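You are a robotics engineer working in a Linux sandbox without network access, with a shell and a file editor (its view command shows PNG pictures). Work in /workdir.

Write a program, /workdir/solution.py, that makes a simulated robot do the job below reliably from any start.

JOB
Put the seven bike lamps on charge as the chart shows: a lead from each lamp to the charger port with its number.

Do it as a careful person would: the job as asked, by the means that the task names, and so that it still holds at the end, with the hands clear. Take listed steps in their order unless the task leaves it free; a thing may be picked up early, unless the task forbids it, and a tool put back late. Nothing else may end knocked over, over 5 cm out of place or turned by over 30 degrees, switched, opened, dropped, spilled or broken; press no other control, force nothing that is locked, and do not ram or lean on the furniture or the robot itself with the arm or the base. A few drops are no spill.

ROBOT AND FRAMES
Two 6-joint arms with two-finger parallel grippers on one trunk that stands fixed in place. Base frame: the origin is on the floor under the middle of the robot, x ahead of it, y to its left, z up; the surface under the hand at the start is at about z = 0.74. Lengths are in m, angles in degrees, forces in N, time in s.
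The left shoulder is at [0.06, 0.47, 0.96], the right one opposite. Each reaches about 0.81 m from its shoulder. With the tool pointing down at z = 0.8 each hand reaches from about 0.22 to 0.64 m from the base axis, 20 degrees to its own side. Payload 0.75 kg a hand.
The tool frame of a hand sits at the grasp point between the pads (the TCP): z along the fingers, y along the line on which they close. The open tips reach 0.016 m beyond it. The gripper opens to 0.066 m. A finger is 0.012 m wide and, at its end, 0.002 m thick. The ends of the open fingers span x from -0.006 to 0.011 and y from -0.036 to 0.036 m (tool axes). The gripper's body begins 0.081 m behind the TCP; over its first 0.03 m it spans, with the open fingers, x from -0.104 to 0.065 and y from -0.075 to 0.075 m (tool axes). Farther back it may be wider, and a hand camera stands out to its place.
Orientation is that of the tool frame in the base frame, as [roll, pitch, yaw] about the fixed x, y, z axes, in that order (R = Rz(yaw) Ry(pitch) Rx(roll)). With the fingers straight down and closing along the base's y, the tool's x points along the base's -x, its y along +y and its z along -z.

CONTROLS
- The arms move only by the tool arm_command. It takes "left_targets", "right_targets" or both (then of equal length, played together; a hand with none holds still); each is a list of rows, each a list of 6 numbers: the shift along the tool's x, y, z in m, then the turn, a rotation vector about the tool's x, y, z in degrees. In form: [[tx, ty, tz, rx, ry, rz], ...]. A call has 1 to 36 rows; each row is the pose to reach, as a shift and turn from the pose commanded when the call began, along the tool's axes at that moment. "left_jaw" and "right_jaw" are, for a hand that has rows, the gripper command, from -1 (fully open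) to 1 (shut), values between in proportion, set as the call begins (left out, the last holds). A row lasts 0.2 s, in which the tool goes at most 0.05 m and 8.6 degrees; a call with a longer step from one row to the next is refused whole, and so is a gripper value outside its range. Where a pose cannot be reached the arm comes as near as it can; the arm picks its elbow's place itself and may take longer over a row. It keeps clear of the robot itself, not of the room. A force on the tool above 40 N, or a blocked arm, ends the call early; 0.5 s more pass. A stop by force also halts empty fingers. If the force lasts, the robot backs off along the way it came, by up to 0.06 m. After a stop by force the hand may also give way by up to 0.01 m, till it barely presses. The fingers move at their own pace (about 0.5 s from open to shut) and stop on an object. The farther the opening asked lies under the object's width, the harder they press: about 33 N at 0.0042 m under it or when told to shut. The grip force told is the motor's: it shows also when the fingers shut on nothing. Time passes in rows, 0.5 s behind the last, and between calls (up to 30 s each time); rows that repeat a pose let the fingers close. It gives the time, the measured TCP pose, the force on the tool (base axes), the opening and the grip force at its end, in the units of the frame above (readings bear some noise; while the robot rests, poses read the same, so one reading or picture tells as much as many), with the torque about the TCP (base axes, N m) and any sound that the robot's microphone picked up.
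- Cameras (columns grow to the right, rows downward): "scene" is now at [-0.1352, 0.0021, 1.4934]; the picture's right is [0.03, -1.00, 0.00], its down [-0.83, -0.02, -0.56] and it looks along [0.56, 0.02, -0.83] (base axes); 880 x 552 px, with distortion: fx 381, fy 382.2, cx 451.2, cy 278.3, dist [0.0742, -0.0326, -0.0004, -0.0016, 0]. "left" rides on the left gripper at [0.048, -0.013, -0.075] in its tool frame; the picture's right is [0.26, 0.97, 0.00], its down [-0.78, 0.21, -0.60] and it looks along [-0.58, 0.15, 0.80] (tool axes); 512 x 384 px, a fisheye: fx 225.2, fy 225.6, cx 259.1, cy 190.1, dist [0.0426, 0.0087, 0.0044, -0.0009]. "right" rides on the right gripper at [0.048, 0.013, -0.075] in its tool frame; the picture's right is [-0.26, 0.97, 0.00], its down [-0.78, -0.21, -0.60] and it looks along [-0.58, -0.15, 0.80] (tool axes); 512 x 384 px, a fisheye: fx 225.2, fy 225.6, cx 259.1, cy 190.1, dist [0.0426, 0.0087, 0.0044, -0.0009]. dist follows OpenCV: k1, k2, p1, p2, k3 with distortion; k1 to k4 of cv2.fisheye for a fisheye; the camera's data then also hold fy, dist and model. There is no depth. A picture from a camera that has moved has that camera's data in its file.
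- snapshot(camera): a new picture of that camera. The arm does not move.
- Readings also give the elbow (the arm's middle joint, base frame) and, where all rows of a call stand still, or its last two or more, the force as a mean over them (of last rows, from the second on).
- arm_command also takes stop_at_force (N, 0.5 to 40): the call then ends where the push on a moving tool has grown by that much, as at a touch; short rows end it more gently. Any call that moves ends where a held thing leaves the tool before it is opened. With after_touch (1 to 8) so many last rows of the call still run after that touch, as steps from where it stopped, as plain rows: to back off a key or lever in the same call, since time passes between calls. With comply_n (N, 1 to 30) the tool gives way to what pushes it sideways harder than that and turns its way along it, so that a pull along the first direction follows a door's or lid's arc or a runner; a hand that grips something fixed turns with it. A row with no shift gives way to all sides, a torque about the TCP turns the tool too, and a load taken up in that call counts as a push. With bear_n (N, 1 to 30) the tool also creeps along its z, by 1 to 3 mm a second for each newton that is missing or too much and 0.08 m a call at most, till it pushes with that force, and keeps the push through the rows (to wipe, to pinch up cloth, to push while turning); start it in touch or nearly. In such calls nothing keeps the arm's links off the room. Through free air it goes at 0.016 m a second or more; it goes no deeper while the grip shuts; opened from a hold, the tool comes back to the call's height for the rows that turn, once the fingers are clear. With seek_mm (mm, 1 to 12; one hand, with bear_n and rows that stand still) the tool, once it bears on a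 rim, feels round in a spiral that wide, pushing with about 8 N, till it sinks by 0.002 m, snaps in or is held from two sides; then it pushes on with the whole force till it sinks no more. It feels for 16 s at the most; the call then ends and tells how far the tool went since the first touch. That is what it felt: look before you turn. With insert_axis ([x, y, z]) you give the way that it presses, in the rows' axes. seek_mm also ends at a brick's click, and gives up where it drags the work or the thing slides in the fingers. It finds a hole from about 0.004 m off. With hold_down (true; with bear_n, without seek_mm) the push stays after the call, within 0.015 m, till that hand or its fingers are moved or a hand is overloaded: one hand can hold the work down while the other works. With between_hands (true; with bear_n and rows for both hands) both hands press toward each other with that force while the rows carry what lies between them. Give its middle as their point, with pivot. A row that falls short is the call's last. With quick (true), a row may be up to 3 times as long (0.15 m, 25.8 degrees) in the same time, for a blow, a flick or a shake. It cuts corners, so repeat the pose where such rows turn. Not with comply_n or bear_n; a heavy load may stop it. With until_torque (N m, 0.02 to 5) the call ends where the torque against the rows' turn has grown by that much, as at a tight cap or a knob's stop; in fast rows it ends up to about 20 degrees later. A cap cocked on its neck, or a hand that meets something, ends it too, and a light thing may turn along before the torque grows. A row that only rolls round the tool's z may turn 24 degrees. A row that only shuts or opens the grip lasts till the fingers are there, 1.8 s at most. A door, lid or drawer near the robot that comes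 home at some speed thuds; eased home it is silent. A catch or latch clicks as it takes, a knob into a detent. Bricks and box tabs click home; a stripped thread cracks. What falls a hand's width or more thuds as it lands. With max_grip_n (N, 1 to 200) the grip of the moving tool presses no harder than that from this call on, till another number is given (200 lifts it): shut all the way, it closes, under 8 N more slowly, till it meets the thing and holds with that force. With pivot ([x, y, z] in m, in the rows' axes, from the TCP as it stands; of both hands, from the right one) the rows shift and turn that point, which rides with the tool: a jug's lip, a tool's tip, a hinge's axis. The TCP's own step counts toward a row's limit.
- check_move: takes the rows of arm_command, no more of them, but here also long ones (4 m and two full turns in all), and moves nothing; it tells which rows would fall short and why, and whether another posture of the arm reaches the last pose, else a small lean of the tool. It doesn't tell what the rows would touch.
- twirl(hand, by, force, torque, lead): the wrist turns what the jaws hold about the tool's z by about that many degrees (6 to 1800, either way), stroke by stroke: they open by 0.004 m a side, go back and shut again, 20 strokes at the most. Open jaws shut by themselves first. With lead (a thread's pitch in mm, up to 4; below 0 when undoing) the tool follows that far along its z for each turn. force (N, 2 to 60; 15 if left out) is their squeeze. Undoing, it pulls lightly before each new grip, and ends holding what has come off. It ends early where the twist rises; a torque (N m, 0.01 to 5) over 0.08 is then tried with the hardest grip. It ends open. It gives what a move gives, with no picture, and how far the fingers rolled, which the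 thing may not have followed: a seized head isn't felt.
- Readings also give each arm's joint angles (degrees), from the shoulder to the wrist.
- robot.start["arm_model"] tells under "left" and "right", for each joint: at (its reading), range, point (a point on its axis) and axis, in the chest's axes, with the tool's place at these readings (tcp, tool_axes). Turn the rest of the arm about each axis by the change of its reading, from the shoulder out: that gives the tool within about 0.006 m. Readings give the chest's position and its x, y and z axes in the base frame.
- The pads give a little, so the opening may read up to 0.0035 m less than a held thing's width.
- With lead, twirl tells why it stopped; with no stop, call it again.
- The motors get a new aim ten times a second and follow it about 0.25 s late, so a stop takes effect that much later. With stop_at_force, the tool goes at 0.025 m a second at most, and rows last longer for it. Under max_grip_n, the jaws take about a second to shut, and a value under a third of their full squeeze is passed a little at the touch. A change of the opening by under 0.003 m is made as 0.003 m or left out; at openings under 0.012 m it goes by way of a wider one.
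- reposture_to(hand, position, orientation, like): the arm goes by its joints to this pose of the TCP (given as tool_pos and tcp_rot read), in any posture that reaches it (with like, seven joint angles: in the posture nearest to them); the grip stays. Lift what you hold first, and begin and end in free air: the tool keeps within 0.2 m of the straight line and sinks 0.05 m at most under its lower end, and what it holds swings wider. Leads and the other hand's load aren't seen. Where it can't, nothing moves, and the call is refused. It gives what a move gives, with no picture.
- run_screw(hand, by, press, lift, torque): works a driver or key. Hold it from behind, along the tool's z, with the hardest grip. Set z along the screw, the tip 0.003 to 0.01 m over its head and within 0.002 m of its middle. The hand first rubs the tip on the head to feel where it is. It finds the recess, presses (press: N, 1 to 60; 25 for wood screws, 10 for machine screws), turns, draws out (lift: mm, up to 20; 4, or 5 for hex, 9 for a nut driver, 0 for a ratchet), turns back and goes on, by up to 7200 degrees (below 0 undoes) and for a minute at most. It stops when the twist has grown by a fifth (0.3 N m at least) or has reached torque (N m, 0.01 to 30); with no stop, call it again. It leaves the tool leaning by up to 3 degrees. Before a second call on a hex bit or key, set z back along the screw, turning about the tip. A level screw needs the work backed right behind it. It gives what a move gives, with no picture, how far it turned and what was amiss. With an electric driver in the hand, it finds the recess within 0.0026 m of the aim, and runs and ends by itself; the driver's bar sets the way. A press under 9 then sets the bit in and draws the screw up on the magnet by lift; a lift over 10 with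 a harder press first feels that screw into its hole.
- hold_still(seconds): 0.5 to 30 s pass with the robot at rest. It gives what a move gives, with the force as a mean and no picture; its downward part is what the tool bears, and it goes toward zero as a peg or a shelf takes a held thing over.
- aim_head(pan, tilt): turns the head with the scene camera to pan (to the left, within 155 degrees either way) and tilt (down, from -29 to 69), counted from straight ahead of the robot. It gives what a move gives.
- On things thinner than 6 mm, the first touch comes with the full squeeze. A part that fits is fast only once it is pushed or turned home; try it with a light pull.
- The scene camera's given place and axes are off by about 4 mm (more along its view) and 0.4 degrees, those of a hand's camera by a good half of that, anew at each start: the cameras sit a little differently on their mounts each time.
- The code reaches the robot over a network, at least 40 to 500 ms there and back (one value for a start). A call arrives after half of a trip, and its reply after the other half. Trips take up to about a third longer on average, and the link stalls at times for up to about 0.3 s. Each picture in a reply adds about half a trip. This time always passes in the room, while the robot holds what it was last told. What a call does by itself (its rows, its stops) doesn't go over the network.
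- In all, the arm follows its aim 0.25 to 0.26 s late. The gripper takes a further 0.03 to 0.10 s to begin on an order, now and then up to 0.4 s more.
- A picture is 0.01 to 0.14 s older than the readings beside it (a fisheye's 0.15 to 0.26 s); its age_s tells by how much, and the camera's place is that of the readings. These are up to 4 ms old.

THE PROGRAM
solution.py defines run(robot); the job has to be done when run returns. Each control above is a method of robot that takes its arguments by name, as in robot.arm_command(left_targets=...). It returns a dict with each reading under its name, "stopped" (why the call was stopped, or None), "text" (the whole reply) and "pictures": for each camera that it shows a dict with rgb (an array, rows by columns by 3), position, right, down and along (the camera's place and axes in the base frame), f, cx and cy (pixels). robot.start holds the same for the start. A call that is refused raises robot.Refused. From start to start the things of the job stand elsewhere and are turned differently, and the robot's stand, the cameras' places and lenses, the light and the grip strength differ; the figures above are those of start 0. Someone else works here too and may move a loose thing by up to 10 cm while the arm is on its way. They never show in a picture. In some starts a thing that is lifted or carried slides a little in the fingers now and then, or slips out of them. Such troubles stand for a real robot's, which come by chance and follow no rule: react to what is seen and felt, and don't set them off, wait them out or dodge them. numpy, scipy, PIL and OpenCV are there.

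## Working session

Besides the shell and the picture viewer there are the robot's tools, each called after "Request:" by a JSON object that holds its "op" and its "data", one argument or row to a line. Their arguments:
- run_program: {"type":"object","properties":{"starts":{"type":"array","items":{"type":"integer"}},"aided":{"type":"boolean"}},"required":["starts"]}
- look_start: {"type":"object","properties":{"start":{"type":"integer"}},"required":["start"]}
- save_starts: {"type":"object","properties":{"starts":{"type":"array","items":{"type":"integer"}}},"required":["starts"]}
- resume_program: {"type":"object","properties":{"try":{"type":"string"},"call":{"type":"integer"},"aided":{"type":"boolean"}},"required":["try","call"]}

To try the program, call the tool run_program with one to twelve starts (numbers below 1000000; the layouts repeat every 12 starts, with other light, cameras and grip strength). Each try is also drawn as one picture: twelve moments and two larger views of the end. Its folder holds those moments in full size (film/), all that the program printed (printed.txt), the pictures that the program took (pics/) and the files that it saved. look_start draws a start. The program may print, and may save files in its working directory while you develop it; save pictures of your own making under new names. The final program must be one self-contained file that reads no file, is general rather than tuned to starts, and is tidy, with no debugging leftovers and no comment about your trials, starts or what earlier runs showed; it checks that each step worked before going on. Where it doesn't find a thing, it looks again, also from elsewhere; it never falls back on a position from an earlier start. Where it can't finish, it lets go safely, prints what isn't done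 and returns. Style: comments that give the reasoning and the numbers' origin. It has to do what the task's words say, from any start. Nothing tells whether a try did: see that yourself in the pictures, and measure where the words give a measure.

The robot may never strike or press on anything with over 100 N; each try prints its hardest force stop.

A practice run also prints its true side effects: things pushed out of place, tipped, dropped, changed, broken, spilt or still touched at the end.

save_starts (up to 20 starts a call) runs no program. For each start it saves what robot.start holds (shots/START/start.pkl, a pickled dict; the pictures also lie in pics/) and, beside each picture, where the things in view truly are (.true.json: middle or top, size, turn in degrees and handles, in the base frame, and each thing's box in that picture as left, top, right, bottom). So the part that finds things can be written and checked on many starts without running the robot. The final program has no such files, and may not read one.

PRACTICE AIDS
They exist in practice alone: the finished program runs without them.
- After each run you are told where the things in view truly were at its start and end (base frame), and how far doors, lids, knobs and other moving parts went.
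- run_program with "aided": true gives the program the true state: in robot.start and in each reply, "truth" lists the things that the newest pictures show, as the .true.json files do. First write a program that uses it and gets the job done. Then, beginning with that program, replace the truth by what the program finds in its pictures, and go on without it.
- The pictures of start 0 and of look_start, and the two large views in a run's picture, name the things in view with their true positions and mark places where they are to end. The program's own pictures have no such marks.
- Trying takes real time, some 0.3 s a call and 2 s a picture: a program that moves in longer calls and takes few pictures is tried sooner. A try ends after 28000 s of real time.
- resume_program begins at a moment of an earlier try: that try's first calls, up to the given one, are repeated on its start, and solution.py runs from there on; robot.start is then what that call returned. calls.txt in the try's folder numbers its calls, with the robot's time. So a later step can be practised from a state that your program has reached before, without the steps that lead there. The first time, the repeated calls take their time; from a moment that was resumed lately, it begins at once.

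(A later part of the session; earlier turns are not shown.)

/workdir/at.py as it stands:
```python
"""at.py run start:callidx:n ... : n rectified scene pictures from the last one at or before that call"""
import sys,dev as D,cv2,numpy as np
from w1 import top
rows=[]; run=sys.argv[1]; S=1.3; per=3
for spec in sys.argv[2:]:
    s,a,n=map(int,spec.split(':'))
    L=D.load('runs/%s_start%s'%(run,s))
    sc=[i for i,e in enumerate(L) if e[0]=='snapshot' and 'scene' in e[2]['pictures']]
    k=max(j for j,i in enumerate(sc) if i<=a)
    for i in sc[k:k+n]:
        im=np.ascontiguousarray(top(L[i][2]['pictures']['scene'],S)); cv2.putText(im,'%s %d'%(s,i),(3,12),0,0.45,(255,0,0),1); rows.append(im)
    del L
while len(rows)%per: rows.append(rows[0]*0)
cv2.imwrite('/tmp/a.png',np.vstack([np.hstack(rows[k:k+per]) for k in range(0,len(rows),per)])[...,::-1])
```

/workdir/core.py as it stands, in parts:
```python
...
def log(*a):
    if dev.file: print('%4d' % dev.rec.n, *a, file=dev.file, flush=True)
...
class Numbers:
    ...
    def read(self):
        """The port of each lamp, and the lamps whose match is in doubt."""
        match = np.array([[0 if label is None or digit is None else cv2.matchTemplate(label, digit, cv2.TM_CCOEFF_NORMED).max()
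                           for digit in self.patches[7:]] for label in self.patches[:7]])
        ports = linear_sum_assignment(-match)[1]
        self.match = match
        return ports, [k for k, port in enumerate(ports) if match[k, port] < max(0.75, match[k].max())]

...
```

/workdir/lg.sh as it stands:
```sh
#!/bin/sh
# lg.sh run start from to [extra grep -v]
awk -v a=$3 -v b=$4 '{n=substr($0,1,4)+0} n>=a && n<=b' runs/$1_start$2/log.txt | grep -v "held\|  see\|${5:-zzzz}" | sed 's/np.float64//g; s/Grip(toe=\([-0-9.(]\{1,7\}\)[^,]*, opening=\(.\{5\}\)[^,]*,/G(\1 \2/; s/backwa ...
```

View /tmp/b.png

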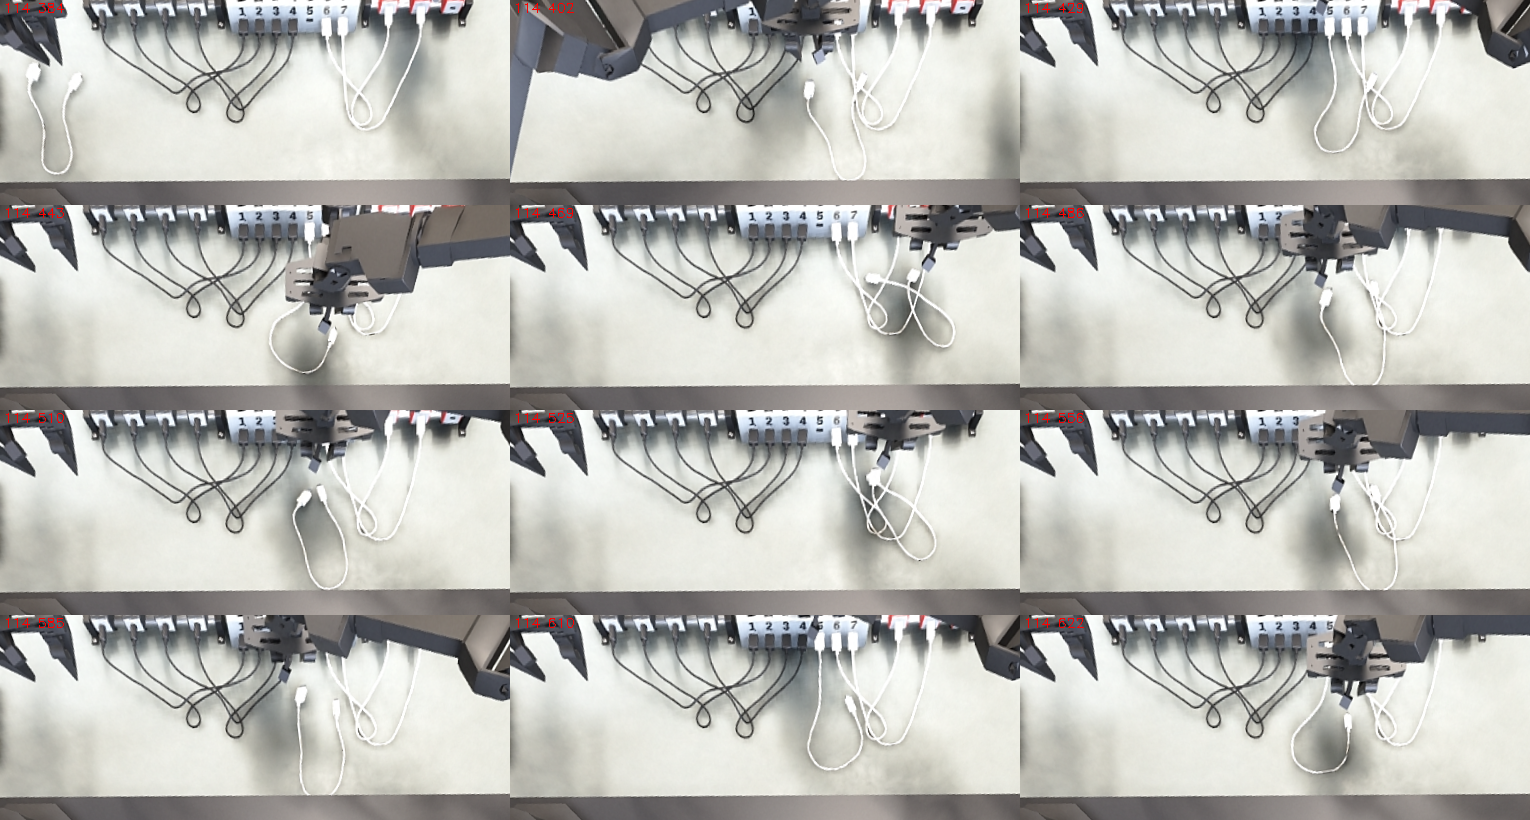

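```bash
cd /workdir && a=$(grep -n "connect small flat socket 12" runs/023_start121/log.txt | head -1 | awk '{print $2}'); echo $a; grep -n "connect small flat socket 12" runs/023_start121/log.txt; W=170 ./lg.sh 023 121 365 620 "lean \|clear" | head -150; python at.py 023 121:370:12; cp /tmp/a.png /tmp/b.png
```

```text
365
253: 365 == connect small flat socket 12 attempt 0 t 647.6 real 2837
 365 plan [('w', -0.09, 7), ('w', 0.54, 5)]
 365 == connect small flat socket 12 attempt 0 t 647.6 real 2837
 367 view 0.381 -0.274 st(389,-271,-59)0.93
 367    moved small flat [ 381.4 -274.4   10.2] [ 388.7 -271.3  -58.8] 0.93
 369 hover right small flat G((0.0066 0.027 lean=16, False) match 0.95 [-1.1  0.2  0.3] at [ 387.5 -271.1  -58.5] [0. 0.] [12]
 372 take off [-0.7  0.6  0.1] dz 0.1 gap 11.8
 381   PROBE no [-2.5  0.4 -0.8] 4.2s
 382    HEARD snap
 382   DRIVE 11 snap [-6.5  0.5 -0.8] [-10.5, -0.4, 2.8] up 0.7
 386   sitting small flat 12 match 0.96 [ 0.5  0.3  0.  -0.9 -0.2]
 388 plan [('w', 0.54, 5)]
 391 view 0.438 0.537 we(438,535,-8)0.93 st(430,465,-20)0.92
 391 ready? white wide [array([438. , 534.7,  -8.3]), array([429.6, 464.9, -19.8])] False True False
 391 -- shift ['white wide', 'small flat'] None t 690.4
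 393 view 0.389 -0.021 
 395 hover left white wide G(0.005 0.027 lean=10, False) match 0.96 [ 0.9  0.6 -1. ] at [438.9 535.3  -9.3] [0. 0.] []
 398 take off [-1.1  3.  -0.4] dz 0.5 gap 16.8
 398 spot 7.7 [399.  12.   0.]
 399 HOIST white wide 0 True
 408 view 0.399 0.012 we(404,15,51)0.90 st(405,16,51)0.89 st(408,-177,-58)0.74 st(405,16,51)0.88
 408    moved white wide [399.  12.   0.] [404.4  15.5  51.3] 0.90
 408    moved small flat [369. -38.   0.] [ 407.9 -177.3  -57.8] 0.74
 408 ready? white wide [array([404.4,  15.5,  51.3]), array([ 407.9, -177.3,  -57.8])] False False False
 408 == connect white wide socket 4 attempt 0 t 736.2 real 3276
 410 view 0.404 0.015 we(404,15,51)0.88 st(405,16,50)0.88 st(407,-177,-57)0.77 st(405,16,51)0.88
 413 hover right white wide G((0.008 0.032 lean=24, False) match 0.95 [-2.1  1.  -0.7] at [402.2  16.4  50.1] [  1.1 100.4] [14, 15, 20]
 416 take off [-2.   5.7 -0.1] dz 0.9 gap 9.0
 418 -- shift ['white wide', 'small flat'] None t 755.2
 420 view 0.389 -0.021 we(402,18,50)0.82 st(403,19,50)0.91 st(407,-177,-59)0.86 we(402,18,50)0.81
 422 hover right small flat G(0.005 0.022 lean=18, False) match 0.73 [-2.5  0.3  0.7] at [ 405.  -176.8  -56.6] [0. 0.] []
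 425 take off [-5.   5.3 -1. ] dz 2.5 gap 11.8
 425 spot 13.9 [399. -24.   0.]
 426 HOIST small flat 0 True
 433 == connect white wide socket 4 attempt 1 t 793.9 real 3639
 435 view 0.369 0.026 we(399,-94,41)0.86 st(397,-17,-15)0.86 st(400,-94,40)0.78 st(400,-94,41)0.77
 435    moved white wide [369.  26.   0.] [399.1 -93.6  41.3] 0.86
 435    moved small flat [399. -24.   0.] [396.9 -16.6 -15.2] 0.86
 437 hover right white wide G((0.008 0.032 lean=20, False) match 0.90 [-0.4  6.2  6.7] at [398.8 -87.4  48. ] [0. 0.] [4, 16, 17, 18, 19]
 437 -- shift ['white wide', 'small flat'] None t 800.1
 440 hover left small flat G(0.005 0.022 lean=18, False) match 0.96 [-2.9  0.9  0.6] at [393.9 -15.7 -14.6] [ 9.1 90.4] [4, 13, 18, 19]
 443 take off [-3.4  2.   1. ] dz 0.1 gap 7.8
 443 spot 9.9 [399. -36.   0.]
 444 HOIST small flat 0 True
 451    SHORT row 9 (row 9: joint 2 at its end (1 is at the shoulder); short by 0.003 m and 0.0 degrees)
 452    tip 1 [  2.5 -20.4   8.5]
 454 == connect white wide socket 4 attempt 2 t 840.6 real 3893
 456 view 0.369 0.014 st(392,-99,39)0.69 st(402,-42,8)0.61
 456    moved white wide [369.  14.   0.] [390.8 -97.4  38.2] 0.78
 459 hover right white wide G((0.008 0.032 lean=20, False) match 0.96 [-1.   0.1 -1.2] at [389.9 -97.3  37. ] [ 2.5 89.8] [4, 16, 17, 18, 19]
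 462 take off [-4.9  0.5  1.6] dz 0.1 gap 9.3
 464 -- shift ['white wide', 'small flat'] None t 858.9
 466 hover right small flat G(0.005 0.022 lean=18, False) match 0.95 [-1.1 -1.7  9.2] at [397.9 -37.7   9.2] [ 7.7 77. ] [4, 18, 19, 20]
 469 take off [-1.5 -0.1  0.3] dz 0.2 gap 7.8
 469 spot 10.1 [419. -36.   0.]
 470 HOIST small flat 0 True
 477    tip 2 [ 2.4 25.4  9.6]
 479 == connect white wide socket 4 attempt 3 t 895.2 real 4193
 481 view 0.389 0.014 we(395,-106,31)0.63 st(395,-107,30)0.66 st(421,-25,20)0.80 st(395,-107,31)0.65
 481    moved white wide [389.  14.   0.] [ 393.3 -104.9   29.9] 0.70
 481    moved small flat [419. -36.   0.] [420.5 -24.9  19.6] 0.80
 483 hover right white wide G((0.008 0.032 lean=20, False) match 0.85 [-1.   3.6  4.9] at [ 392.3 -101.4   34.9] [ -6.9 -82.4] [4, 13, 18, 19, 20]
 486 take off [-3.2  3.5  1.1] dz 0.1 gap 9.0
 486 spot 12.9 [399.  36.  35.]
 487 HOIST white wide 0 True
 494    tip 1 [ 11.8 -24.7  -0.7]
 496 == connect white wide socket 4 attempt 4 t 934.1 real 4463
 498 view 0.399 0.036 we(355,-164,95)0.62 st(355,-164,94)0.81 st(402,13,8)0.88 we(355,-164,95)0.67
 498    moved white wide [399.  36.  35.] [400.5  13.    8. ] 0.84
 498    moved small flat [369. -14.   0.] [ 355.  -163.8   94.2] 0.81
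 500 hover right white wide G((0.008 0.032 lean=24, False) match 0.95 [-2.8  0.1 -0.8] at [397.7  13.2   7.2] [14.9 90.9] [4, 13, 16, 17, 18]
 503 take off [-2.   2.4  0. ] dz 0.8 gap 9.0
 505 -- shift ['white wide', 'small flat'] None t 948.2
 507 hover right small flat G(0.005 0.022 lean=18, False) match 0.64 [ -5.7  11.3 -10.8] at [ 349.3 -152.5   83.4] [ 46.8 -30.8] [17]
 510 take off [-2.2 -9.4 -4.7] dz 5.2 gap 0.0
 512 == connect white wide socket 4 attempt 5 t 961.2 real 4662
 514 view 0.398 0.013 st(379,-141,51)0.95 st(404,16,12)0.90
 514    moved white wide [397.7  13.2   7.2] [400.9  15.8  13.1] 0.80
 514    moved small flat [ 349.3 -152.5   83.4] [ 378.6 -141.2   50.8] 0.95
 516 hover right white wide G((0.008 0.032 lean=24, False) match 0.94 [-2.4 -0.1 -1.5] at [398.5  15.7  11.6] [16.  90.8] [13, 16, 17]
 519 take off [-2.7  1.7  0.6] dz 0.6 gap 9.0
 519 spot 8.8 [419.   0.   0.]
 520 HOIST white wide 0 True
 527    tip 2 [ 2.1 25.3  7.8]
 529 == connect white wide socket 4 attempt 6 t 1001.3 real 4924
 531 view 0.419 0.000 st(426,21,-13)0.83
 531    moved white wide [419.   0.   0.] [423.2  20.3 -13.9] 0.82
 533 hover right white wide G((0.008 0.032 lean=24, False) match 0.92 [-3.7 -1.   3.4] at [419.5  19.3 -10.6] [ 19.5 -88.7] [4, 17, 18, 19]
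 536 take off [-2.7 -1.3  0.2] dz 0.9 gap 9.0
 538 -- shift ['white wide', 'small flat'] None t 1015.3
 540 hover right small flat G(0.005 0.022 lean=18, False) match 0.17 [-1.1  3.5 -5. ] at [387.9 -46.5  -5. ] [0. 0.] [19, 20]
 541 == connect white wide socket 4 attempt 7 t 1019.2 real 5013
 543 view 0.420 0.019 st(425,19,-12)0.91
 545 hover right white wide G((0.008 0.032 lean=24, False) match 0.89 [-3.3 -0.1  1.7] at [419.   18.6 -10.9] [19.5 91.7] [4, 17, 18, 19]
 548 take off [-2.6  0.6  0.2] dz 0.9 gap 9.0
 548 spot 12.5 [419.   0.   0.]
 549 HOIST white wide 0 True
 556    tip 3 [  1.9 -24.3   1.3]
 558 SETBACK a white wide plug would not go in
 558 plan [('w', 0.0, 5)]
 560 view 0.419 0.000 we(420,-23,28)0.92 st(407,-76,-30)0.61 st(415,-82,167)0.69
 560    moved white wide [419.   0.   0.] [419.9 -23.5  28.5] 0.92
 560    moved small flat [389. -50.   0.] [415.3 -81.6 167.4] 0.69
 560 ready? white wide [array([419.9, -23.5,  28.5]), array([415.3, -81.6, 167.4])] False False True
 560 -- shift ['white wide', 'small flat'] None t 1060.4
 562 hover right white wide G(0.005 0.027 lean=18, False) match 0.97 [-0.8  0.2 -0.4] at [419.1 -23.2  28. ] [0. 0.] [16, 17, 18]
 565 take off [-2.2 -2.2  0.5] dz 0.2 gap 16.8
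 565 spot 9.7 [ 439. -168.    0.]
 566 HOIST white wide 0 True
 575 view 0.439 -0.168 we(423,-204,140)0.77 we(426,-162,18)0.93 st(424,-205,-49)0.77 st(423,-205,142)0.82
 575    moved white wide [ 439. -168.    0.] [ 426.5 -162.1   17.9] 0.93
 575    moved small flat [ 409. -218.    0.] [ 422.6 -205.1  141.7] 0.82
 575 ready? white wide [array([ 426.5, -162.1,   17.9]), array([ 422.6, -205.1,  141.7])] False True True
 575 -- shift ['white wide', 'small flat'] None t 1095.5
 577 hover right white wide G(0.005 0.027 lean=18, False) match 0.72 [ 2.1 -1.2 -1.4] at [ 428.6 -163.3   16.5] [0. 0.] []
 580 take off [-6.  -0.6  1.4] dz 0.5 gap 18.6
 580 spot 7.6 [399.   0.   0.]
 581 HOIST white wide 0 True
 590 view 0.399 0.000 st(391,-90,-74)0.82 st(392,-0,13)0.92
 590    moved white wide [399.   0.   0.] [390.4  -0.3  13.1] 0.81
 590    moved small flat [369. -50.   0.] [391.1 -89.6 -73.5] 0.82
 590 ready? white wide [array([390.4,  -0.3,  13.1]), array([391.1, -89.6, -73.5])] False False False
 590 == connect white wide socket 4 attempt 0 t 1129.3 real 5670
 592 view 0.390 -0.000 st(392,-89,-72)0.78 st(393,0,12)0.90
 594 view 0.320 -0.000 st(392,-89,-74)0.80 st(393,-0,12)0.90
 597 view 0.390 0.090 st(390,-93,-71)0.81 st(390,-3,14)0.77
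 600 view 0.390 -0.090 st(390,3,10)0.72 st(390,-89,-73)0.83
 600    NOT FOUND white wide [390.4  -0.3  13.1]
 602 view 0.390 -0.089 st(390,2,10)0.88 st(390,-89,-72)0.82
 602 -- shift ['white wide', 'small flat'] None t 1150.5
 604 hover right small flat G(0.005 0.022 lean=18, False) match 0.78 [-3.1 -4.8  2.6] at [387.2 -93.5 -69.9] [0. 0.] []
 607 take off [ 2.6 -3.1 -1.3] dz 0.4 gap 3.8
 607 spot 8.9 [ 439. -252.    0.]
 608 HOIST small flat 0 True
 615 == connect white wide socket 4 attempt 1 t 1186.3 real 5879
 616 END 12 sim 1188 real 5883
```

View /tmp/b.png

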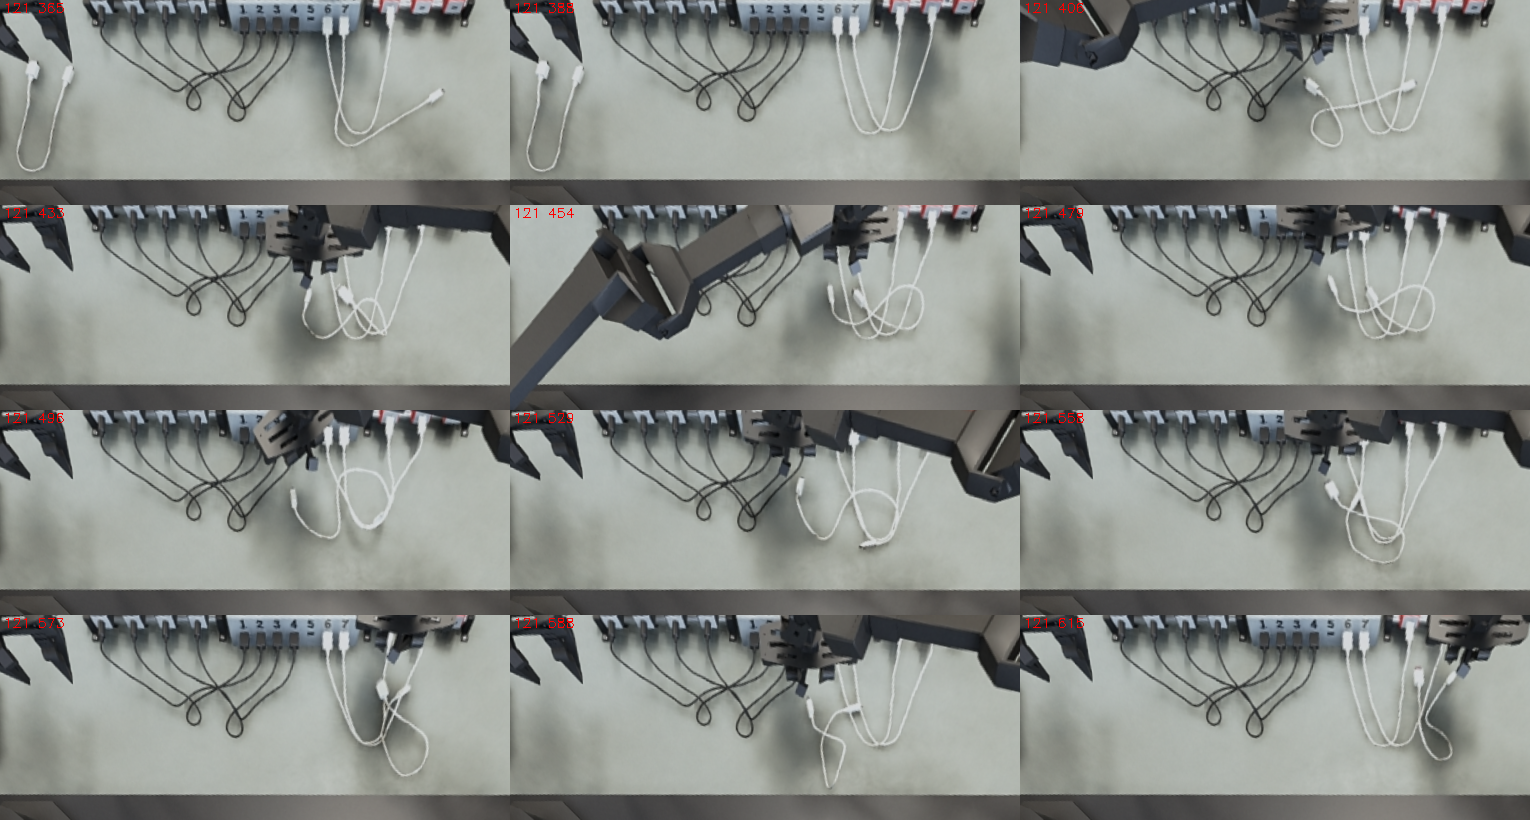

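```bash
cd /workdir && cat > land3.py <<'EOF'
"""land3.py run : every hoist, with where the plugs were predicted and next seen"""
import sys,glob,re,numpy as np
num=r'(-?[\d.]+(?:e-?\d+)?)'
def vec(s): return np.array([float(x) for x in re.findall(num,s)])
for d in sorted(glob.glob('runs/%s_*'%sys.argv[1])):
    L=open(d+'/log.txt').read().split('\n')
    for i,l in enumerate(L):
        if 'HOIST' in l and l.endswith('True'):
            j=i
            while ' spot ' not in L[j]: j-=1
            spot=vec(L[j].split('[')[1])
            k=j
            while ' hover ' not in L[k] and 'regrip' not in L[k]: k-=1
            frm=vec(L[k].split(' at ')[1].split(']')[0]) if ' at ' in L[k] else np.zeros(3)
            side=L[k].split()[2]
            kind=' '.join(l.split()[2:-2]); less=l.split()[-2]
            seen={}
            for m in L[i+1:i+40]:
                if 'HOIST' in m or ' take ' in m: break
                if 'moved' in m:
                    name=m.split('moved ')[1].split(' [')[0]
                    a,b=re.findall(r'\[([^\]]*)\]',m)[:2]
                    a,b=vec(a),vec(b)
                    if np.hypot(*(a-spot)[:2])<65 and name not in seen: seen[name]=(a,b)
            s=''
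            for n,(a,b) in seen.items():
                s+=' | %s %s'%('HELD' if n==kind else 'other', '(%4.0f %4.0f %4.0f)'%(*(b-spot)[:2],b[2]))
            print(d[-3:],l[:4],'%-10s'%kind,side[0],less,'from (%3.0f %4.0f %4.0f)'%tuple(frm),'to (%3.0f %4.0f %3.0f)'%tuple(spot),s)
EOF
python land3.py 023 > /tmp/l.txt; echo PARK→MID; awk '{ if ($0 ~ /white wide l/ && $0 ~ /from \([0-9]+ +5[0-9][0-9]|from \([0-9]+ +4[0-9][0-9]/) print }' /tmp/l.txt; echo BLACK; grep "black\|round" /tmp/l.txt; sed -n '/def glide/,/def /p;/def easy_way/,/^    def [a-df-z]/p' src/6_hand.py
```

```text
PARK→MID
114  395 white wide l 0 from (435  536  -15) to (399    0   0)  | HELD (   3    1   -8) | other (  20 -105  -27)
115  388 white wide l 0 from (434  525  -11) to (392   12   0)  | HELD (  -1    7   -8) | other (  15  -92  -13)
116  380 white wide l 0 from (439  535  -10) to (398    0   0)  | HELD (   5    5  -12) | other (  12  -44   -8)
117  383 white wide l 0 from (444  524   -9) to (402   12   0)  | HELD (   8    6  -11) | other (  17  -53  -11)
118  366 white wide l 0 from (440  539   -5) to (400   12   0)  | HELD (  10  -10   -1) | other (  25  -58  -49)
119  382 white wide l 0 from (438  523   -9) to (398  -12   0)  | HELD (  -1    9  -17) | other (   6  -41  -12)
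120  387 white wide l 0 from (433  539   -6) to (394   12   0)  | HELD (   7    6  -27) | other (  34   58   29)
121  399 white wide l 0 from (439  535   -9) to (399   12   0)  | HELD (   5    4   51) | other (   9 -189  -58)
122  457 white wide l 0 from (442  525   -6) to (400    0   0)  | HELD (   4    9  -13) | other (  12  -43  -11)
123  450 white wide l 0 from (440  512    8) to (411    0   0)  | HELD (   4    5  -12) | other (  23  -54  -17)
124  441 white wide l 0 from (442  535  -14) to (402   12   0)  | HELD (   4    7  -19) | other (   8  -36  -10)
125  535 white wide l 0 from (440  544   -6) to (397   12   0)  | HELD (   4    1  -17) | other (  13  -51  -13)
BLACK
114  205 black wide r 0 from (480 -159  -10) to (399   36   0)  | other (  11  -65  -17)
115   55 black wide l 0 from (374  135   30) to (412   60   0)  | other (  18   23  -10)
115  223 black wide r 0 from (388 -154  -38) to (392   24   0)  | HELD (   4   -1   -8) | other (   2  -60  -18)
116   55 black wide l 0 from (498  347    7) to (398  420  35)  | HELD (   2    1    0) | other (  -4  -60    1)
116  212 black wide r 0 from (456 -138  -12) to (398   36   0)  | other (  10  -64  -12)
117  206 black wide r 0 from (453 -145   10) to (402   48   0)  | other (  14  -60  -10)
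118  203 black wide r 0 from (426 -145    3) to (400   72  35)  | HELD (   3   -4   12) | other (  15  -72   -8)
119  198 black wide r 0 from (460 -158   -7) to (398   24   0)  | other (  14  -59   -7)
120  108 black wide l 0 from (395  327   75) to (394  372   0) 
120  219 black wide r 0 from (472 -158   31) to (394   36   0)  | HELD (   8    2   -8) | other (  20  -58   -3)
121  215 black wide r 0 from (437 -131   31) to (399   36   0)  | other (   3  -68  -12)
122  222 black wide r 0 from (446 -154   28) to (400   24   0)  | other (   8  -62   -8)
122  278 black wide g 0 from (  0    0    0) to (400   60   0)  | HELD (   3    5  -11) | other (   6  -49   -9)
123   61 black wide l 0 from (507  315    1) to (451  408   0)  | other ( -15  -58  -11)
123  232 black wide r 0 from (416 -147   24) to (411   24   0)  | HELD (   0   -4   -8) | other (  -0  -63  -17)
123  282 black wide g 0 from (  0    0    0) to (411   60   0)  | HELD (   2    3   -8) | other (   5  -52  -10)
124   57 black wide l 0 from (404  347   58) to (402  420   0)  | HELD (   1   -3  -10) | other ( -11  -58   -7)
124   99 black wide l 0 from (420  137  -79) to (442  144   0)  | HELD (  -5  -28   -2) | other ( -15  -56  -36)
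124  229 black wide r 0 from (477 -127    8) to (402   36   0)  | other (   7  -62  -11)
125   81 black wide r 0 from (461   37   19) to (397   36   0)  | other (  13  -93   -7) | HELD (   1   -4   -3)
125  243 round      r 0 from (397  -91  -20) to (417   12   0)  | other ( -12   25   -7) | other (  34  -51   22)
125  330 black wide r 0 from (483 -150   -6) to (397   36   0)  | other (   7  -99  -18)
    def easy_way(self, legs, R_to, tail):
        """For each leg the poses that take the tool's point `tail` through its points, the tool leaning and turning on the way
        as the arm's reach asks and ending in the attitude `R_to`; None if there are none."""
        p, R = self.pose()
        points, ends = [p + R @ tail], [0]
        for leg in legs:
            points += [point for point, _ in between([(point, R) for point in points[-1:] + leg], 0.06, 360)]
            ends.append(len(points) - 1)
        swing = to_rotvec(R.T @ R_to)
        jumps = 0.3 * (((SLANTS[:, None] - SLANTS[None]) / [15, 12]) ** 2).sum(2)
        plain = np.abs(SLANTS).sum(1).argmin()
        cost, ways = np.where(np.arange(len(SLANTS)) == plain, 0, np.inf), [[] for _ in SLANTS]
        for k in range(1, len(points)):
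            poses = slanted(points[k], R @ from_rotvec(swing * k / ends[-1]), tail)
            before = (cost + jumps).argmin(1)
            cost = (cost + jumps).min(1) + [self.strain(*pose) for pose in poses] + np.abs(SLANTS).sum(1) / 200
            ways = [ways[i] + [pose] for i, pose in zip(before, poses)]
        return [ways[plain][first:last] for first, last in zip(ends, ends[1:])] if np.isfinite(cost[plain]) else None

    def command(self, aims, **options):
    def glide(self, poses):
        """Go through `poses` in one call without setting a hanging plug swinging. On its lead it swings once in 1.2 s, or 6 rows,
        and a running mean over just that time cancels the swing; it is taken twice, as the time is not known exactly."""
        fine = np.array([np.r_[p, R.ravel()] for p, R in (self.pose(), *between([self.pose(), *poses], 0.003, 0.6))])
        rows = fine[np.linspace(0, len(fine) - 1, min(len(fine) // 10 + 2, 26)).round().astype(int)]
        for _ in range(2):
            rows = np.lib.stride_tricks.sliding_window_view(np.pad(rows, ((5, 5), (0, 0)), 'edge'), 6, axis=0).mean(2)
        return self.move(*((row[:3], nearest_rotation(row[3:].reshape(3, 3))) for row in rows[1:]), step=0.045)

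    def creep(self, shift):
```

```bash
cd /workdir && cat src/6_hand.py
```

```text
# ---------------------------------------------------------------- one arm
HEEL, TOE = np.array([8.1, 0, 16.3]) * MM, np.array([-1.8, 0, 16.0]) * MM
OPEN = 0.066
CASING = np.array(list(itertools.product((-0.104, 0, 0.065), (-0.075, 0, 0.075), [-0.078])))

SLANTS = np.array(list(itertools.product(range(-45, 46, 15), range(0, 61, 12))))

def slanted(point, R, tail):
    """The poses, turned and leant away from the attitude `R`, that have the tool's point `tail` at `point`."""
    return [(point - turned @ tail, turned) for turned in (turn('z', yaw) @ R @ turn('y', -lean) for yaw, lean in SLANTS)]

class Hand:
    GIVE = np.array([0.75, 0.19, 0.11, 0.9, 0.5, 4.0])

    def __init__(self, robot, side):
        self.robot, self.side, self.sign = robot, side, 1 if side == 'left' else -1
        self.model = ArmModel(side, robot.start)
        self.reply = robot.start
        self.aim = read_pose(robot.start, side)
        self.sag = np.array([0, -0.3, 0, 0, 0, 0.0])
        self.drag = np.array([0.13, 0.7, 0.4, 0.25, 0.3, 0.25])
        self.parked = self.shut = self.snapped = self.popped = self.fell_short = False

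    def joints(self):
        return inverse(self.side, *read_pose(self.reply, self.side))

    def pose(self):
        return self.model.tool(self.joints())

    def gap(self):
        return self.reply[self.side + '_finger_gap']

    def strain(self, p, R):
        """0 for an easy pose, growing toward a stretched arm or a straight wrist; infinite out of reach."""
        q, wrist = self.model.joints_for(p, R), p - WRIST * R[:, 2]
        elbow, heading = q[2] - CRANK, np.degrees(np.arctan2(-R[0, 1], R[1, 1]))
        if not (20 < elbow < 150 and q[1] < 68 and 14 < q[4] < 100 and abs(q[3]) < 100 and abs(q[5]) < 168 and abs(q[0] - heading - q[5]) < 120):
            return np.inf
        if np.hypot(wrist[0], max(abs(wrist[1]) - 0.15, 0)) < 0.18:
            return np.inf
        casing = p + CASING @ R.T
        near = np.max((0.175 - casing[:, 0]) * (casing[:, 2] < 0.88), initial=0)
        return (max(50 - elbow, 0) / 14) ** 2 + (max(30 - q[4], 0) / 8) ** 2 + (max(q[1] - 62, 0) / 4) ** 2 + (near / 0.005) ** 2

    def easy_way(self, legs, R_to, tail):
        """For each leg the poses that take the tool's point `tail` through its points, the tool leaning and turning on the way
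        as the arm's reach asks and ending in the attitude `R_to`; None if there are none."""
        p, R = self.pose()
        points, ends = [p + R @ tail], [0]
        for leg in legs:
            points += [point for point, _ in between([(point, R) for point in points[-1:] + leg], 0.06, 360)]
            ends.append(len(points) - 1)
        swing = to_rotvec(R.T @ R_to)
        jumps = 0.3 * (((SLANTS[:, None] - SLANTS[None]) / [15, 12]) ** 2).sum(2)
        plain = np.abs(SLANTS).sum(1).argmin()
        cost, ways = np.where(np.arange(len(SLANTS)) == plain, 0, np.inf), [[] for _ in SLANTS]
        for k in range(1, len(points)):
            poses = slanted(points[k], R @ from_rotvec(swing * k / ends[-1]), tail)
            before = (cost + jumps).argmin(1)
            cost = (cost + jumps).min(1) + [self.strain(*pose) for pose in poses] + np.abs(SLANTS).sum(1) / 200
            ways = [ways[i] + [pose] for i, pose in zip(before, poses)]
        return [ways[plain][first:last] for first, last in zip(ends, ends[1:])] if np.isfinite(cost[plain]) else None

    def command(self, aims, **options):
        """One call through poses as the motors read them. Gives whether it ran to its end."""
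        p0, R0 = self.aim
        rows = [np.r_[R0.T @ (p - p0), to_rotvec(R0.T @ R)].tolist() for p, R in aims]
        self.reply = self.robot.arm_command(**{self.side + '_targets': rows}, **options)
        for sound in re.findall('snap|pop', str(self.reply.get('heard'))):
            self.popped |= sound == 'pop'
            self.snapped = sound == 'snap'
        if 'heard' in self.reply: log('   HEARD', self.reply['heard'])  #DEV
        if self.reply['stopped'] and 'stop_at_force' not in options: log('   STOP', self.side, self.reply['stopped'][:110])  #DEV
        if 'out of reach' in self.reply['text']: log('   SHORT', re.search('row .*', self.reply['text'])[0][:110])  #DEV
        ended = not self.reply['stopped'] and 'out of reach' not in self.reply['text']
        self.aim = aims[-1] if ended else read_pose(self.reply, self.side)
        return ended

    def find_aim(self, *directions):
        """Any stop sets the aim to the measured pose, and a small step against a contact or the joints' friction brings one."""
        for direction in directions:
            if not self.reply['stopped']:
                p, R = self.aim
                self.command([(p + k * 3 * MM * direction, R) for k in (1, 2, 3)], stop_at_force=0.5)
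        if not self.reply['stopped']:
            log('   NO RESYNC')  #DEV
            self.aim = read_pose(self.reply, self.side)

    def send(self, aims, gap=None, **options):
        """Go through poses as the motors read them; overlong steps and calls are split. Gives whether nothing ended it early."""
        if gap is not None:
            options[self.side + '_jaw'], self.shut = float(1 - 2 * gap / OPEN), gap == 0
        aims, before = list(between([self.aim] + list(aims), 0.048, 8.2)), self.joints()
        ended = all(self.command(aims[first:first + 36], **options) for first in range(0, len(aims), 36))
        self.fell_short = 'out of reach' in self.reply['text']
        if not ended:
            self.find_aim(UP)
        self.parked = False
        self.model.moved(0.98 * np.exp(-np.abs(self.joints() - before).max() / 25))
        return ended

    def move(self, *poses, step=0.035, free=True, **options):
        """Go through true poses, aiming past each by what the joints' friction and sag will hold back."""
        q = self.joints()
        lag, way, aims = inverse(self.side, *self.aim) - q, np.zeros(6), []
        for p, R in between([self.pose(), *poses], step, 6.5):
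            goal = self.model.joints_for(p, R)
            moves = np.abs(goal - q) > 0.03
            way = np.where(moves, np.sign(goal - q), way)
            lag = np.where(moves, self.sag + way * self.drag, lag)
            q = np.where(moves, goal, q)
            aims.append(forward(self.side, q + lag))
        arrived = self.send(aims + aims[-1:], **options)
        if free and arrived:
            miss = np.clip(q - self.joints(), -0.6, 0.6) * (way != 0)
            self.sag += 0.4 * miss
            self.drag = np.maximum(self.drag + 0.15 * miss * way, 0.05)
        return arrived

    def glide(self, poses):
        """Go through `poses` in one call without setting a hanging plug swinging. On its lead it swings once in 1.2 s, or 6 rows,
        and a running mean over just that time cancels the swing; it is taken twice, as the time is not known exactly."""
        fine = np.array([np.r_[p, R.ravel()] for p, R in (self.pose(), *between([self.pose(), *poses], 0.003, 0.6))])
        rows = fine[np.linspace(0, len(fine) - 1, min(len(fine) // 10 + 2, 26)).round().astype(int)]
        for _ in range(2):
            rows = np.lib.stride_tricks.sliding_window_view(np.pad(rows, ((5, 5), (0, 0)), 'edge'), 6, axis=0).mean(2)
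        return self.move(*((row[:3], nearest_rotation(row[3:].reshape(3, 3))) for row in rows[1:]), step=0.045)

    def creep(self, shift):
        """A slow, straight step that keeps the joints' lag as it is."""
        p, R = self.aim
        self.send(between([(p, R), (p + shift, R)], 1.2 * MM, 1))

    def grip(self, gap):
        self.send([self.aim] * 3, gap=gap)

    def bear(self, inward, force, rows=3, **options):
        """Let the robot push along `inward` by itself, then take the load off. Gives the tool's pose under that load."""
        self.send([self.aim] * rows, bear_n=force, insert_axis=(self.pose()[1].T @ inward).tolist(), **options)
        loaded = self.pose()
        self.find_aim(inward, -inward)
        return loaded

    def press(self, point, direction, steps):
        """Go through (true pose, force) steps, pushing `point` (tool axes) along `direction`, by aiming past each by the joints' give."""
        q = self.joints()
        def at(q):
            p, R = self.model.tool(q)
            return p + R @ point
        levers = np.stack([(at(q + d) - at(q)) / np.radians(0.01) for d in np.eye(6) * 0.01])
        p, R = forward(self.side, q)
        go = inverse(self.side, p + 3 * MM * direction, R) - q
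        lag = self.sag + self.drag * np.sign(go) * (np.abs(go) > 0.02 * np.abs(go).max())
        self.send([forward(self.side, self.model.joints_for(*pose) + lag + self.GIVE * (levers @ direction) * force) for pose, force in steps])

    def park(self):
        if not self.parked:
            p, R = self.pose()
            self.move((np.r_[p[:2], max(p[2], TABLE + 0.12)], R), (np.array([0.32, self.sign * 0.38, TABLE + 0.19]), attitude(0, 0)), step=0.045)
            self.parked = True

    def look(self, station, skip=(), least=1):
        """A picture, placed by the arm's model after that has learnt from the station's marks in it."""
        raw = Camera(self.robot.snapshot(camera=self.side)['pictures'][self.side])
        q = self.model.joints_of(raw)
        raw.clear = open_view(raw.placed(*self.model.mount()), self.gap())
        self.marks = self.model.register(raw, q, station, skip, least)
        return self.model.camera(raw, q)
```

```bash
cd /workdir && cat src/1_geometry.py src/7_track.py; cat devlib.py; cat build.sh; cat shots/0/pics/*scene*.true.json 2>/dev/null | head -c 1500 || ls shots
```

```text
import collections
import contextlib
import copy
import functools
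import itertools
import re
import types
import numpy as np
import cv2
from scipy.optimize import least_squares, linear_sum_assignment
from scipy.spatial.transform import Rotation

#DEVLIB
N = dev.start_number(); LIMIT = 5700  #DEV
VAR = {}  #DEV
MM = 1e-3
TABLE = 0.74

# ---------------------------------------------------------------- geometry
def turn(axis, degrees):
    c, s = np.cos(np.radians(degrees)), np.sin(np.radians(degrees))
    return np.array({'x': [[1, 0, 0], [0, c, -s], [0, s, c]],
                     'y': [[c, 0, s], [0, 1, 0], [-s, 0, c]],
                     'z': [[c, -s, 0], [s, c, 0], [0, 0, 1]]}[axis])

def from_rotvec(degrees):
    return cv2.Rodrigues(np.radians(np.asarray(degrees, float)))[0]

def to_rotvec(R):
    return Rotation.from_matrix(R).as_rotvec(degrees=True)

def nearest_rotation(matrix):
    u, _, vt = np.linalg.svd(matrix)
    return u @ vt

def attitude(heading, lean):
    return turn('z', heading) @ turn('y', -lean) @ np.diag([-1.0, 1.0, -1.0])

def between(poses, step, degrees):
    """Poses along the straight legs through `poses` (the first left out), no farther apart than given."""
    for (pa, Ra), (pb, Rb) in zip(poses, poses[1:]):
        swing = to_rotvec(Ra.T @ Rb)
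        n = int(max(1, np.ceil(np.linalg.norm(pb - pa) / step), np.ceil(np.linalg.norm(swing) / degrees)))
        for i in range(1, n + 1):
            yield pa + (pb - pa) * i / n, Ra @ from_rotvec(swing * i / n)

def heading_vector(heading):
    return turn('z', heading)[:, 0]

def wrap(degrees):
    return (degrees + 180.0) % 360.0 - 180.0

UP = np.array([0.0, 0.0, 1.0])
SHOULDER = {'left': np.array([0.06, 0.47, 0.96]), 'right': np.array([0.06, -0.47, 0.96])}
UPPER_ARM, CRANK, FOREARM, WRIST = 0.306, 11.31, 0.300, 0.200

def forward(side, q):
    base = turn('z', q[0])
    elbow = SHOULDER[side] + base @ turn('y', q[1] + CRANK)[:, 2] * UPPER_ARM
    fore = base @ turn('y', q[1] + q[2])
    R = fore @ turn('z', q[3]) @ turn('y', q[4]) @ turn('z', q[5])
    return elbow + fore[:, 2] * FOREARM + R[:, 2] * WRIST, R

def inverse(side, p, R):
    w = p - R[:, 2] * WRIST - SHOULDER[side]
    azimuth = np.degrees(np.arctan2(w[1], w[0]))
    e = np.arccos(np.clip((w @ w - UPPER_ARM ** 2 - FOREARM ** 2) / (2 * UPPER_ARM * FOREARM), -1, 1))
    s = np.arctan2(np.hypot(w[0], w[1]), w[2]) - np.arctan2(FOREARM * np.sin(e), UPPER_ARM + FOREARM * np.cos(e))
    e, s = np.degrees(e), np.degrees(s)
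    M = (turn('z', azimuth) @ turn('y', s + e)).T @ R
    wrist = np.degrees([np.arctan2(M[1, 2], M[0, 2]), np.arccos(np.clip(M[2, 2], -1, 1)), np.arctan2(M[2, 1], -M[2, 0])])
    return np.r_[azimuth, s - CRANK, e + CRANK, wrist]

class Camera:
    def __init__(self, picture):
        self.rgb = picture['rgb']
        self.grey = self.rgb.astype(np.float32).mean(2)
        self.shade = {False: cv2.GaussianBlur(self.grey, (0, 0), 0.6), True: -cv2.GaussianBlur(self.rgb.min(2).astype(np.float32), (0, 0), 0.6)}
        self.brightest = np.percentile(-self.shade[True], 99.9)
        self.clear = np.ones_like(self.grey)
        self.p = np.array(picture['position'], float)
        self.R = nearest_rotation(np.array([picture['right'], picture['down'], picture['along']], float).T)
        self.f = np.array([picture['f'], picture['fy']])
        self.c = np.array([picture['cx'], picture['cy']])
        self.k = np.array(picture['dist'], float)
        self.fisheye = picture['model'] == 'fisheye'

    def placed(self, p, R):
        other = copy.copy(self)
        other.p, other.R = p, R
        return other

    def _lens(self, X):
        k = self.k
        if self.fisheye:
            r = np.hypot(X[..., 0], X[..., 1]) + 1e-12
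            t = np.arctan2(r, X[..., 2])
            t2 = t * t
            gain = t * (1 + t2 * (k[0] + t2 * (k[1] + t2 * (k[2] + t2 * k[3])))) / r
            return X[..., :2] * gain[..., None] * self.f + self.c
        x, y = X[..., 0] / X[..., 2], X[..., 1] / X[..., 2]
        r2 = np.minimum(x * x + y * y, 2.2)
        gain = 1 + r2 * (k[0] + r2 * (k[1] + r2 * k[4]))
        return np.stack([x * gain + 2 * k[2] * x * y + k[3] * (r2 + 2 * x * x),
                         y * gain + k[2] * (r2 + 2 * y * y) + 2 * k[3] * x * y], -1) * self.f + self.c

    def project(self, P):
        return self._lens((np.asarray(P, float) - self.p) @ self.R)

    def rays(self, uv):
        uv = np.asarray(uv, float)
        m, k = (uv - self.c) / self.f, self.k
        if self.fisheye:
            d = np.linalg.norm(m, axis=-1) + 1e-12
            t = d
            for _ in range(10):
                t2 = t * t
                t = d / (1 + t2 * (k[0] + t2 * (k[1] + t2 * (k[2] + t2 * k[3]))))
            v = np.concatenate([m * (np.sin(t) / d)[..., None], np.cos(t)[..., None]], -1)
        else:
            v = np.concatenate([m, np.ones_like(m[..., :1])], -1)
            for _ in range(10):
                v[..., :2] += (uv - self._lens(v)) / self.f
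        return v @ self.R.T

    def on_plane(self, uv, point, normal):
        v = self.rays(uv)
        return self.p + v * (((point - self.p) @ normal) / (v @ normal))[..., None]

    def sample(self, P, image=None, outside=0):
        uv = self.project(P).astype(np.float32)
        return cv2.remap(self.grey if image is None else image, uv[..., 0], uv[..., 1], cv2.INTER_LINEAR, borderValue=outside)

# ---------------------------------------------------------------- which plug is which
class Plug:
    def __init__(self, kind, place):
        self.kind, self.place, self.pitch = kind, place, 0
        self.lead = self.partner = self.socket = None
        self.snapped = self.seated = False
        self.adrift = self.misses = self.topples = 0

class Lead:
    def __init__(self, wide, end):
        self.plugs, self.white = (wide, end), wide.kind.white
        wide.lead, wide.partner, end.lead, end.partner = self, end, self, wide
        self.layer = self.setbacks = self.restarts = 0

    def places(self):
        return [plug.place for plug in self.plugs]

    def ends_in(self):
        return sum(plug.seated for plug in self.plugs)

def distance(a, b):
    return np.hypot(a[0] - b[0], a[1] - b[1])

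def apart(a, b):
    """How far a plug has moved between two places; a turn counts by what it moves its ends."""
    return distance(a, b) + 0.02 * np.radians(abs(wrap(a[2] - b[2])))

def doubt(credit):
    return 25 * max(0.78 - credit, 0)

def pair_up(found):
    """The leads as they were laid out, each with its two plugs side by side, and whether all are sure."""
    leads, sure = [], True
    for wide, end, count in ((BLACK_WIDE, ROUND, 4), (WHITE_WIDE, SMALL, 3)):
        wides, ends = (sorted((one for one in found if one[0] is kind), key=lambda one: -one[2])[:count + 2] for kind in (wide, end))
        cost = np.array([[apart(a[1], b[1]) / 0.015 + doubt(a[2]) + doubt(b[2]) for b in ends] for a in wides]).reshape(len(wides), len(ends))
        pairs = sorted(zip(*linear_sum_assignment(cost.clip(max=25))), key=lambda pair: cost[pair])[:count]
        sure &= len(pairs) == count and all(cost[pair] < 7 for pair in pairs)
        leads += [Lead(Plug(*wides[i][:2]), Plug(*ends[j][:2])) for i, j in pairs]
    return leads, sure

def in_view(cameras, plug):
    p, R = lying(plug.kind, plug.place)
    ends = p + np.outer([-0.03, 0, 0.025], R[:, 0])
    return any(np.linalg.norm((p - camera.p)[:2]) < 0.8 * (camera.p[2] - TABLE) and camera.sample(ends[None], camera.clear).min() > 0.5 for camera in cameras)

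def identify(plugs, found, cameras, refuted):
    """The likeliest match of the plugs on the table to the things seen: {plug: sighting}."""
    things, readings = gather(found), {}
    cost = np.full((len(plugs), len(things) + len(plugs)), 1e3)
    for i, plug in enumerate(plugs):
        for j, thing in enumerate(things):
            one = next((one for one in thing if one.kind is plug.kind), None)
            if one:
                strikes = sum(kind is plug.kind and apart(one.place, place) < 0.012 for kind, place in refuted)
                credit = one.credit - 0.5 * max(thing[0].credit - one.credit, 0) - 0.11 * strikes
                d = apart(plug.place, one.place)
                moved = 1 + 1.2 * np.log1p(d / 0.01) + d / plug.adrift if plug.adrift else 2 * np.log1p(d / 0.004) + d / 0.05
                cost[i, j] = moved - (0 if strikes else 10 * np.exp(-(d / 0.006) ** 2)) + doubt(credit) - np.clip(50 * (credit - 0.62), 0, 10)
                readings[i, j] = one._replace(credit=credit)
        cost[i, len(things) + i] = 9 if in_view(cameras, plug) else 5
    return {plugs[i]: readings[i, j] for i, j in zip(*linear_sum_assignment(cost)) if j < len(things)}

def strands(places, length=0.21):
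    """Points along the cable of a loose lead, which runs about straight back from both plugs to its bend."""
    return np.array([place[:2] - back * heading_vector(place[2])[:2] for place in places for back in np.arange(0, length + 0.01, 0.015)])

def overlap(places, lead):
    """Whether a lead with its plugs at `places` would lie across this loose one."""
    return np.linalg.norm(strands(places)[:, None] - strands(lead.places()), axis=-1).min() < 0.02

def covered(place, span, face):
    """How far (above 0) a loose plug lies within the loop of a lead that is plugged in at the two y of `span`."""
    inside = min(place[1] - min(span), max(span) - place[1])
    return inside + 0.025 - 0.4 * max(face - 0.06 - place[0], 0)

def snags(places, span, white, face):
    """For each end of a loose lead, the risk to its other plug if this end goes in first; `span` holds the y of their sockets.
    The cable may come to lie on that plug, or drag it off. And where the one passes the other a loop forms, which rolls
    a flat plug on its edge once it is drawn tight; a white lead would even have to be crossed back again."""
    risks = []
    for first, side in ((0, 1), (1, -1)):
        (_, y_first, _), (x, y, _) = places[first], places[1 - first]
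        cable = y_first + (span[first] - y_first) * np.clip((x - face + 0.27) / 0.2, 0, 1)
        loop = 20 if white else first * (0.5 + max(distance((x, y), (face - 0.038, span[first])) - 0.16, 0) / 0.012)
        risks.append(max(0.06 - abs(cable - y), 0) / 0.02 + max(abs(span[first] - y) - 0.26, 0) / 0.05 + loop * (side * (span[first] - y) < 0))
    return risks

def plan(leads, spans, face):
    """Leads of one colour in the order to take them, each with its lamp; `spans` holds each lamp's (y of port, y of lamp)."""
    def cost(lead, lamp, others, later):
        span, places = spans[lamp], [place for other in others for place in other.places()]
        depths = np.array([covered(place, span, face) for place in places])
        cramped = np.array([1 + (abs(place[1]) < abs(np.mean(span))) for place in places])
        barred = sum(min(span) < y < max(span) for other in later for y in spans[other])
        ways = np.abs([place[1] - y for place, y in zip(lead.places(), span)]).clip(max=0.3)
        return (cramped * np.clip(depths / 0.02, 0, 1)) @ (1 + depths / 0.1) + 0.2 * barred + 10 * ways @ ways \
            + 1.5 * len(others) * (ways.max() == 0.3) + 0.25 * min(3, *snags(lead.places(), span, lead.white, face))

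    @functools.cache
    def best(leads, lamps):
        ways = [(cost(lead, lamp, leads - {lead}, lamps - {lamp}), (lead, lamp), best(leads - {lead}, lamps - {lamp})) for lead in leads for lamp in lamps]
        return min(((now + later, [step] + steps) for now, step, (later, steps) in ways), key=lambda way: way[0], default=(0, []))
    return best(frozenset(leads), frozenset(spans))[1]
import os, pickle, time, sys
np.set_printoptions(precision=1, suppress=True, linewidth=220)
class dev:
    class Stop(BaseException): pass
    T0, rec, file = time.time(), None, None
    real = staticmethod(lambda: int(time.time() - dev.T0))
    @staticmethod
    def start_number():
        try: return int(os.getcwd().split('start')[-1])
        except ValueError: return 0
    @staticmethod
    def begin(robot):
        try: dev.file = open('log.txt', 'w')
        except OSError: return robot
        dev.rec = dev.Recorder(robot); return dev.rec
    class Recorder:
        def __init__(s, robot):
            s.robot, s.n, s.start, s.Refused = robot, 0, robot.start, robot.Refused; s.put(('start', {}, s.start, 0))
        def put(s, e):
            with open('rec%03d.pkl' % (s.n // 80), 'ab') as f: pickle.dump(e, f)
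        def __getattr__(s, name):
            def call(**k):
                t = time.time(); s.n += 1
                try: r = getattr(s.robot, name)(**k)
                except s.Refused as x: s.put((name, k, str(x), 0)); raise
                s.put((name, k, r, time.time() - t)); return r
            return call
def log(*a):
    if dev.file: print('%4d' % dev.rec.n, *a, file=dev.file, flush=True)
cd /workdir; cat src/[0-9]*.py | sed -e '/^#DEVLIB/{r devlib.py' -e 'd}' > core.py; cp core.py solution.py
{"time_s": 0.0, "things": [{"name": "black charging lead", "centre": [0.313, 0.258, 0.743], "corners": [[0.406, 0.293, 0.746], [0.384, 0.328, 0.745], [0.239, 0.233, 0.746], [0.257, 0.203, 0.744]], "top_z": 0.746, "box": [319, 261, 366, 326]}, {"name": "wide flat plug", "centre": [0.4, 0.34, 0.745], "size": [0.018, 0.01, 0.045], "yaw": -54.0, "tilt": 90, "foot_top_z": [0.74, 0.75], "box": [310, 255, 322, 269]}, {"name": "round plug", "centre": [0.423, 0.305, 0.746], "size": [0.012, 0.011, 0.046], "yaw": -57.0, "tilt": 90, "foot_top_z": [0.74, 0.751], "box": [328, 248, 337, 262]}, {"name": "black charging lead", "centre": [0.298, 0.153, 0.744], "corners": [[0.402, 0.133, 0.745], [0.235, 0.201, 0.747], [0.22, 0.173, 0.744], [0.372, 0.103, 0.746]], "top_z": 0.747, "box": [362, 264, 415, 333]}, {"name": "wide flat plug", "centre": [0.422, 0.128, 0.745], "size": [0.018, 0.01, 0.045], "yaw": -103.0, "tilt": 90, "foot_top_z": [0.74, 0.75], "box": [400, 249, 411, 264]}, {"name": "round plug", "centre": [0.392, 0.097, 0.746], "size": [0.012, 0.011, 0.046], "yaw": -106.0, "tilt": 90, "foot_top_z": [0.74, 0.751], "box": [413, 260, 422, 275]}, {"name": "black charging lead", "centre": [0.294, 0.06, 0.742], "corners": [[0.391, 0.041, 0.745], [0.23, 0.106, 0.742], [0.216, 0.074, 0.742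], [0.375, 0.003, 0.746]], "top_z": 0.746, "box": [407, 269, 458, 334]}, {"name": "wide flat plug", "centre": [0.41, 0.033, 0.745], "size": [0.018, 0.01, 0.045], "yaw": -113.0, "tilt": 90, "foot_top_z": [0.74, 
```

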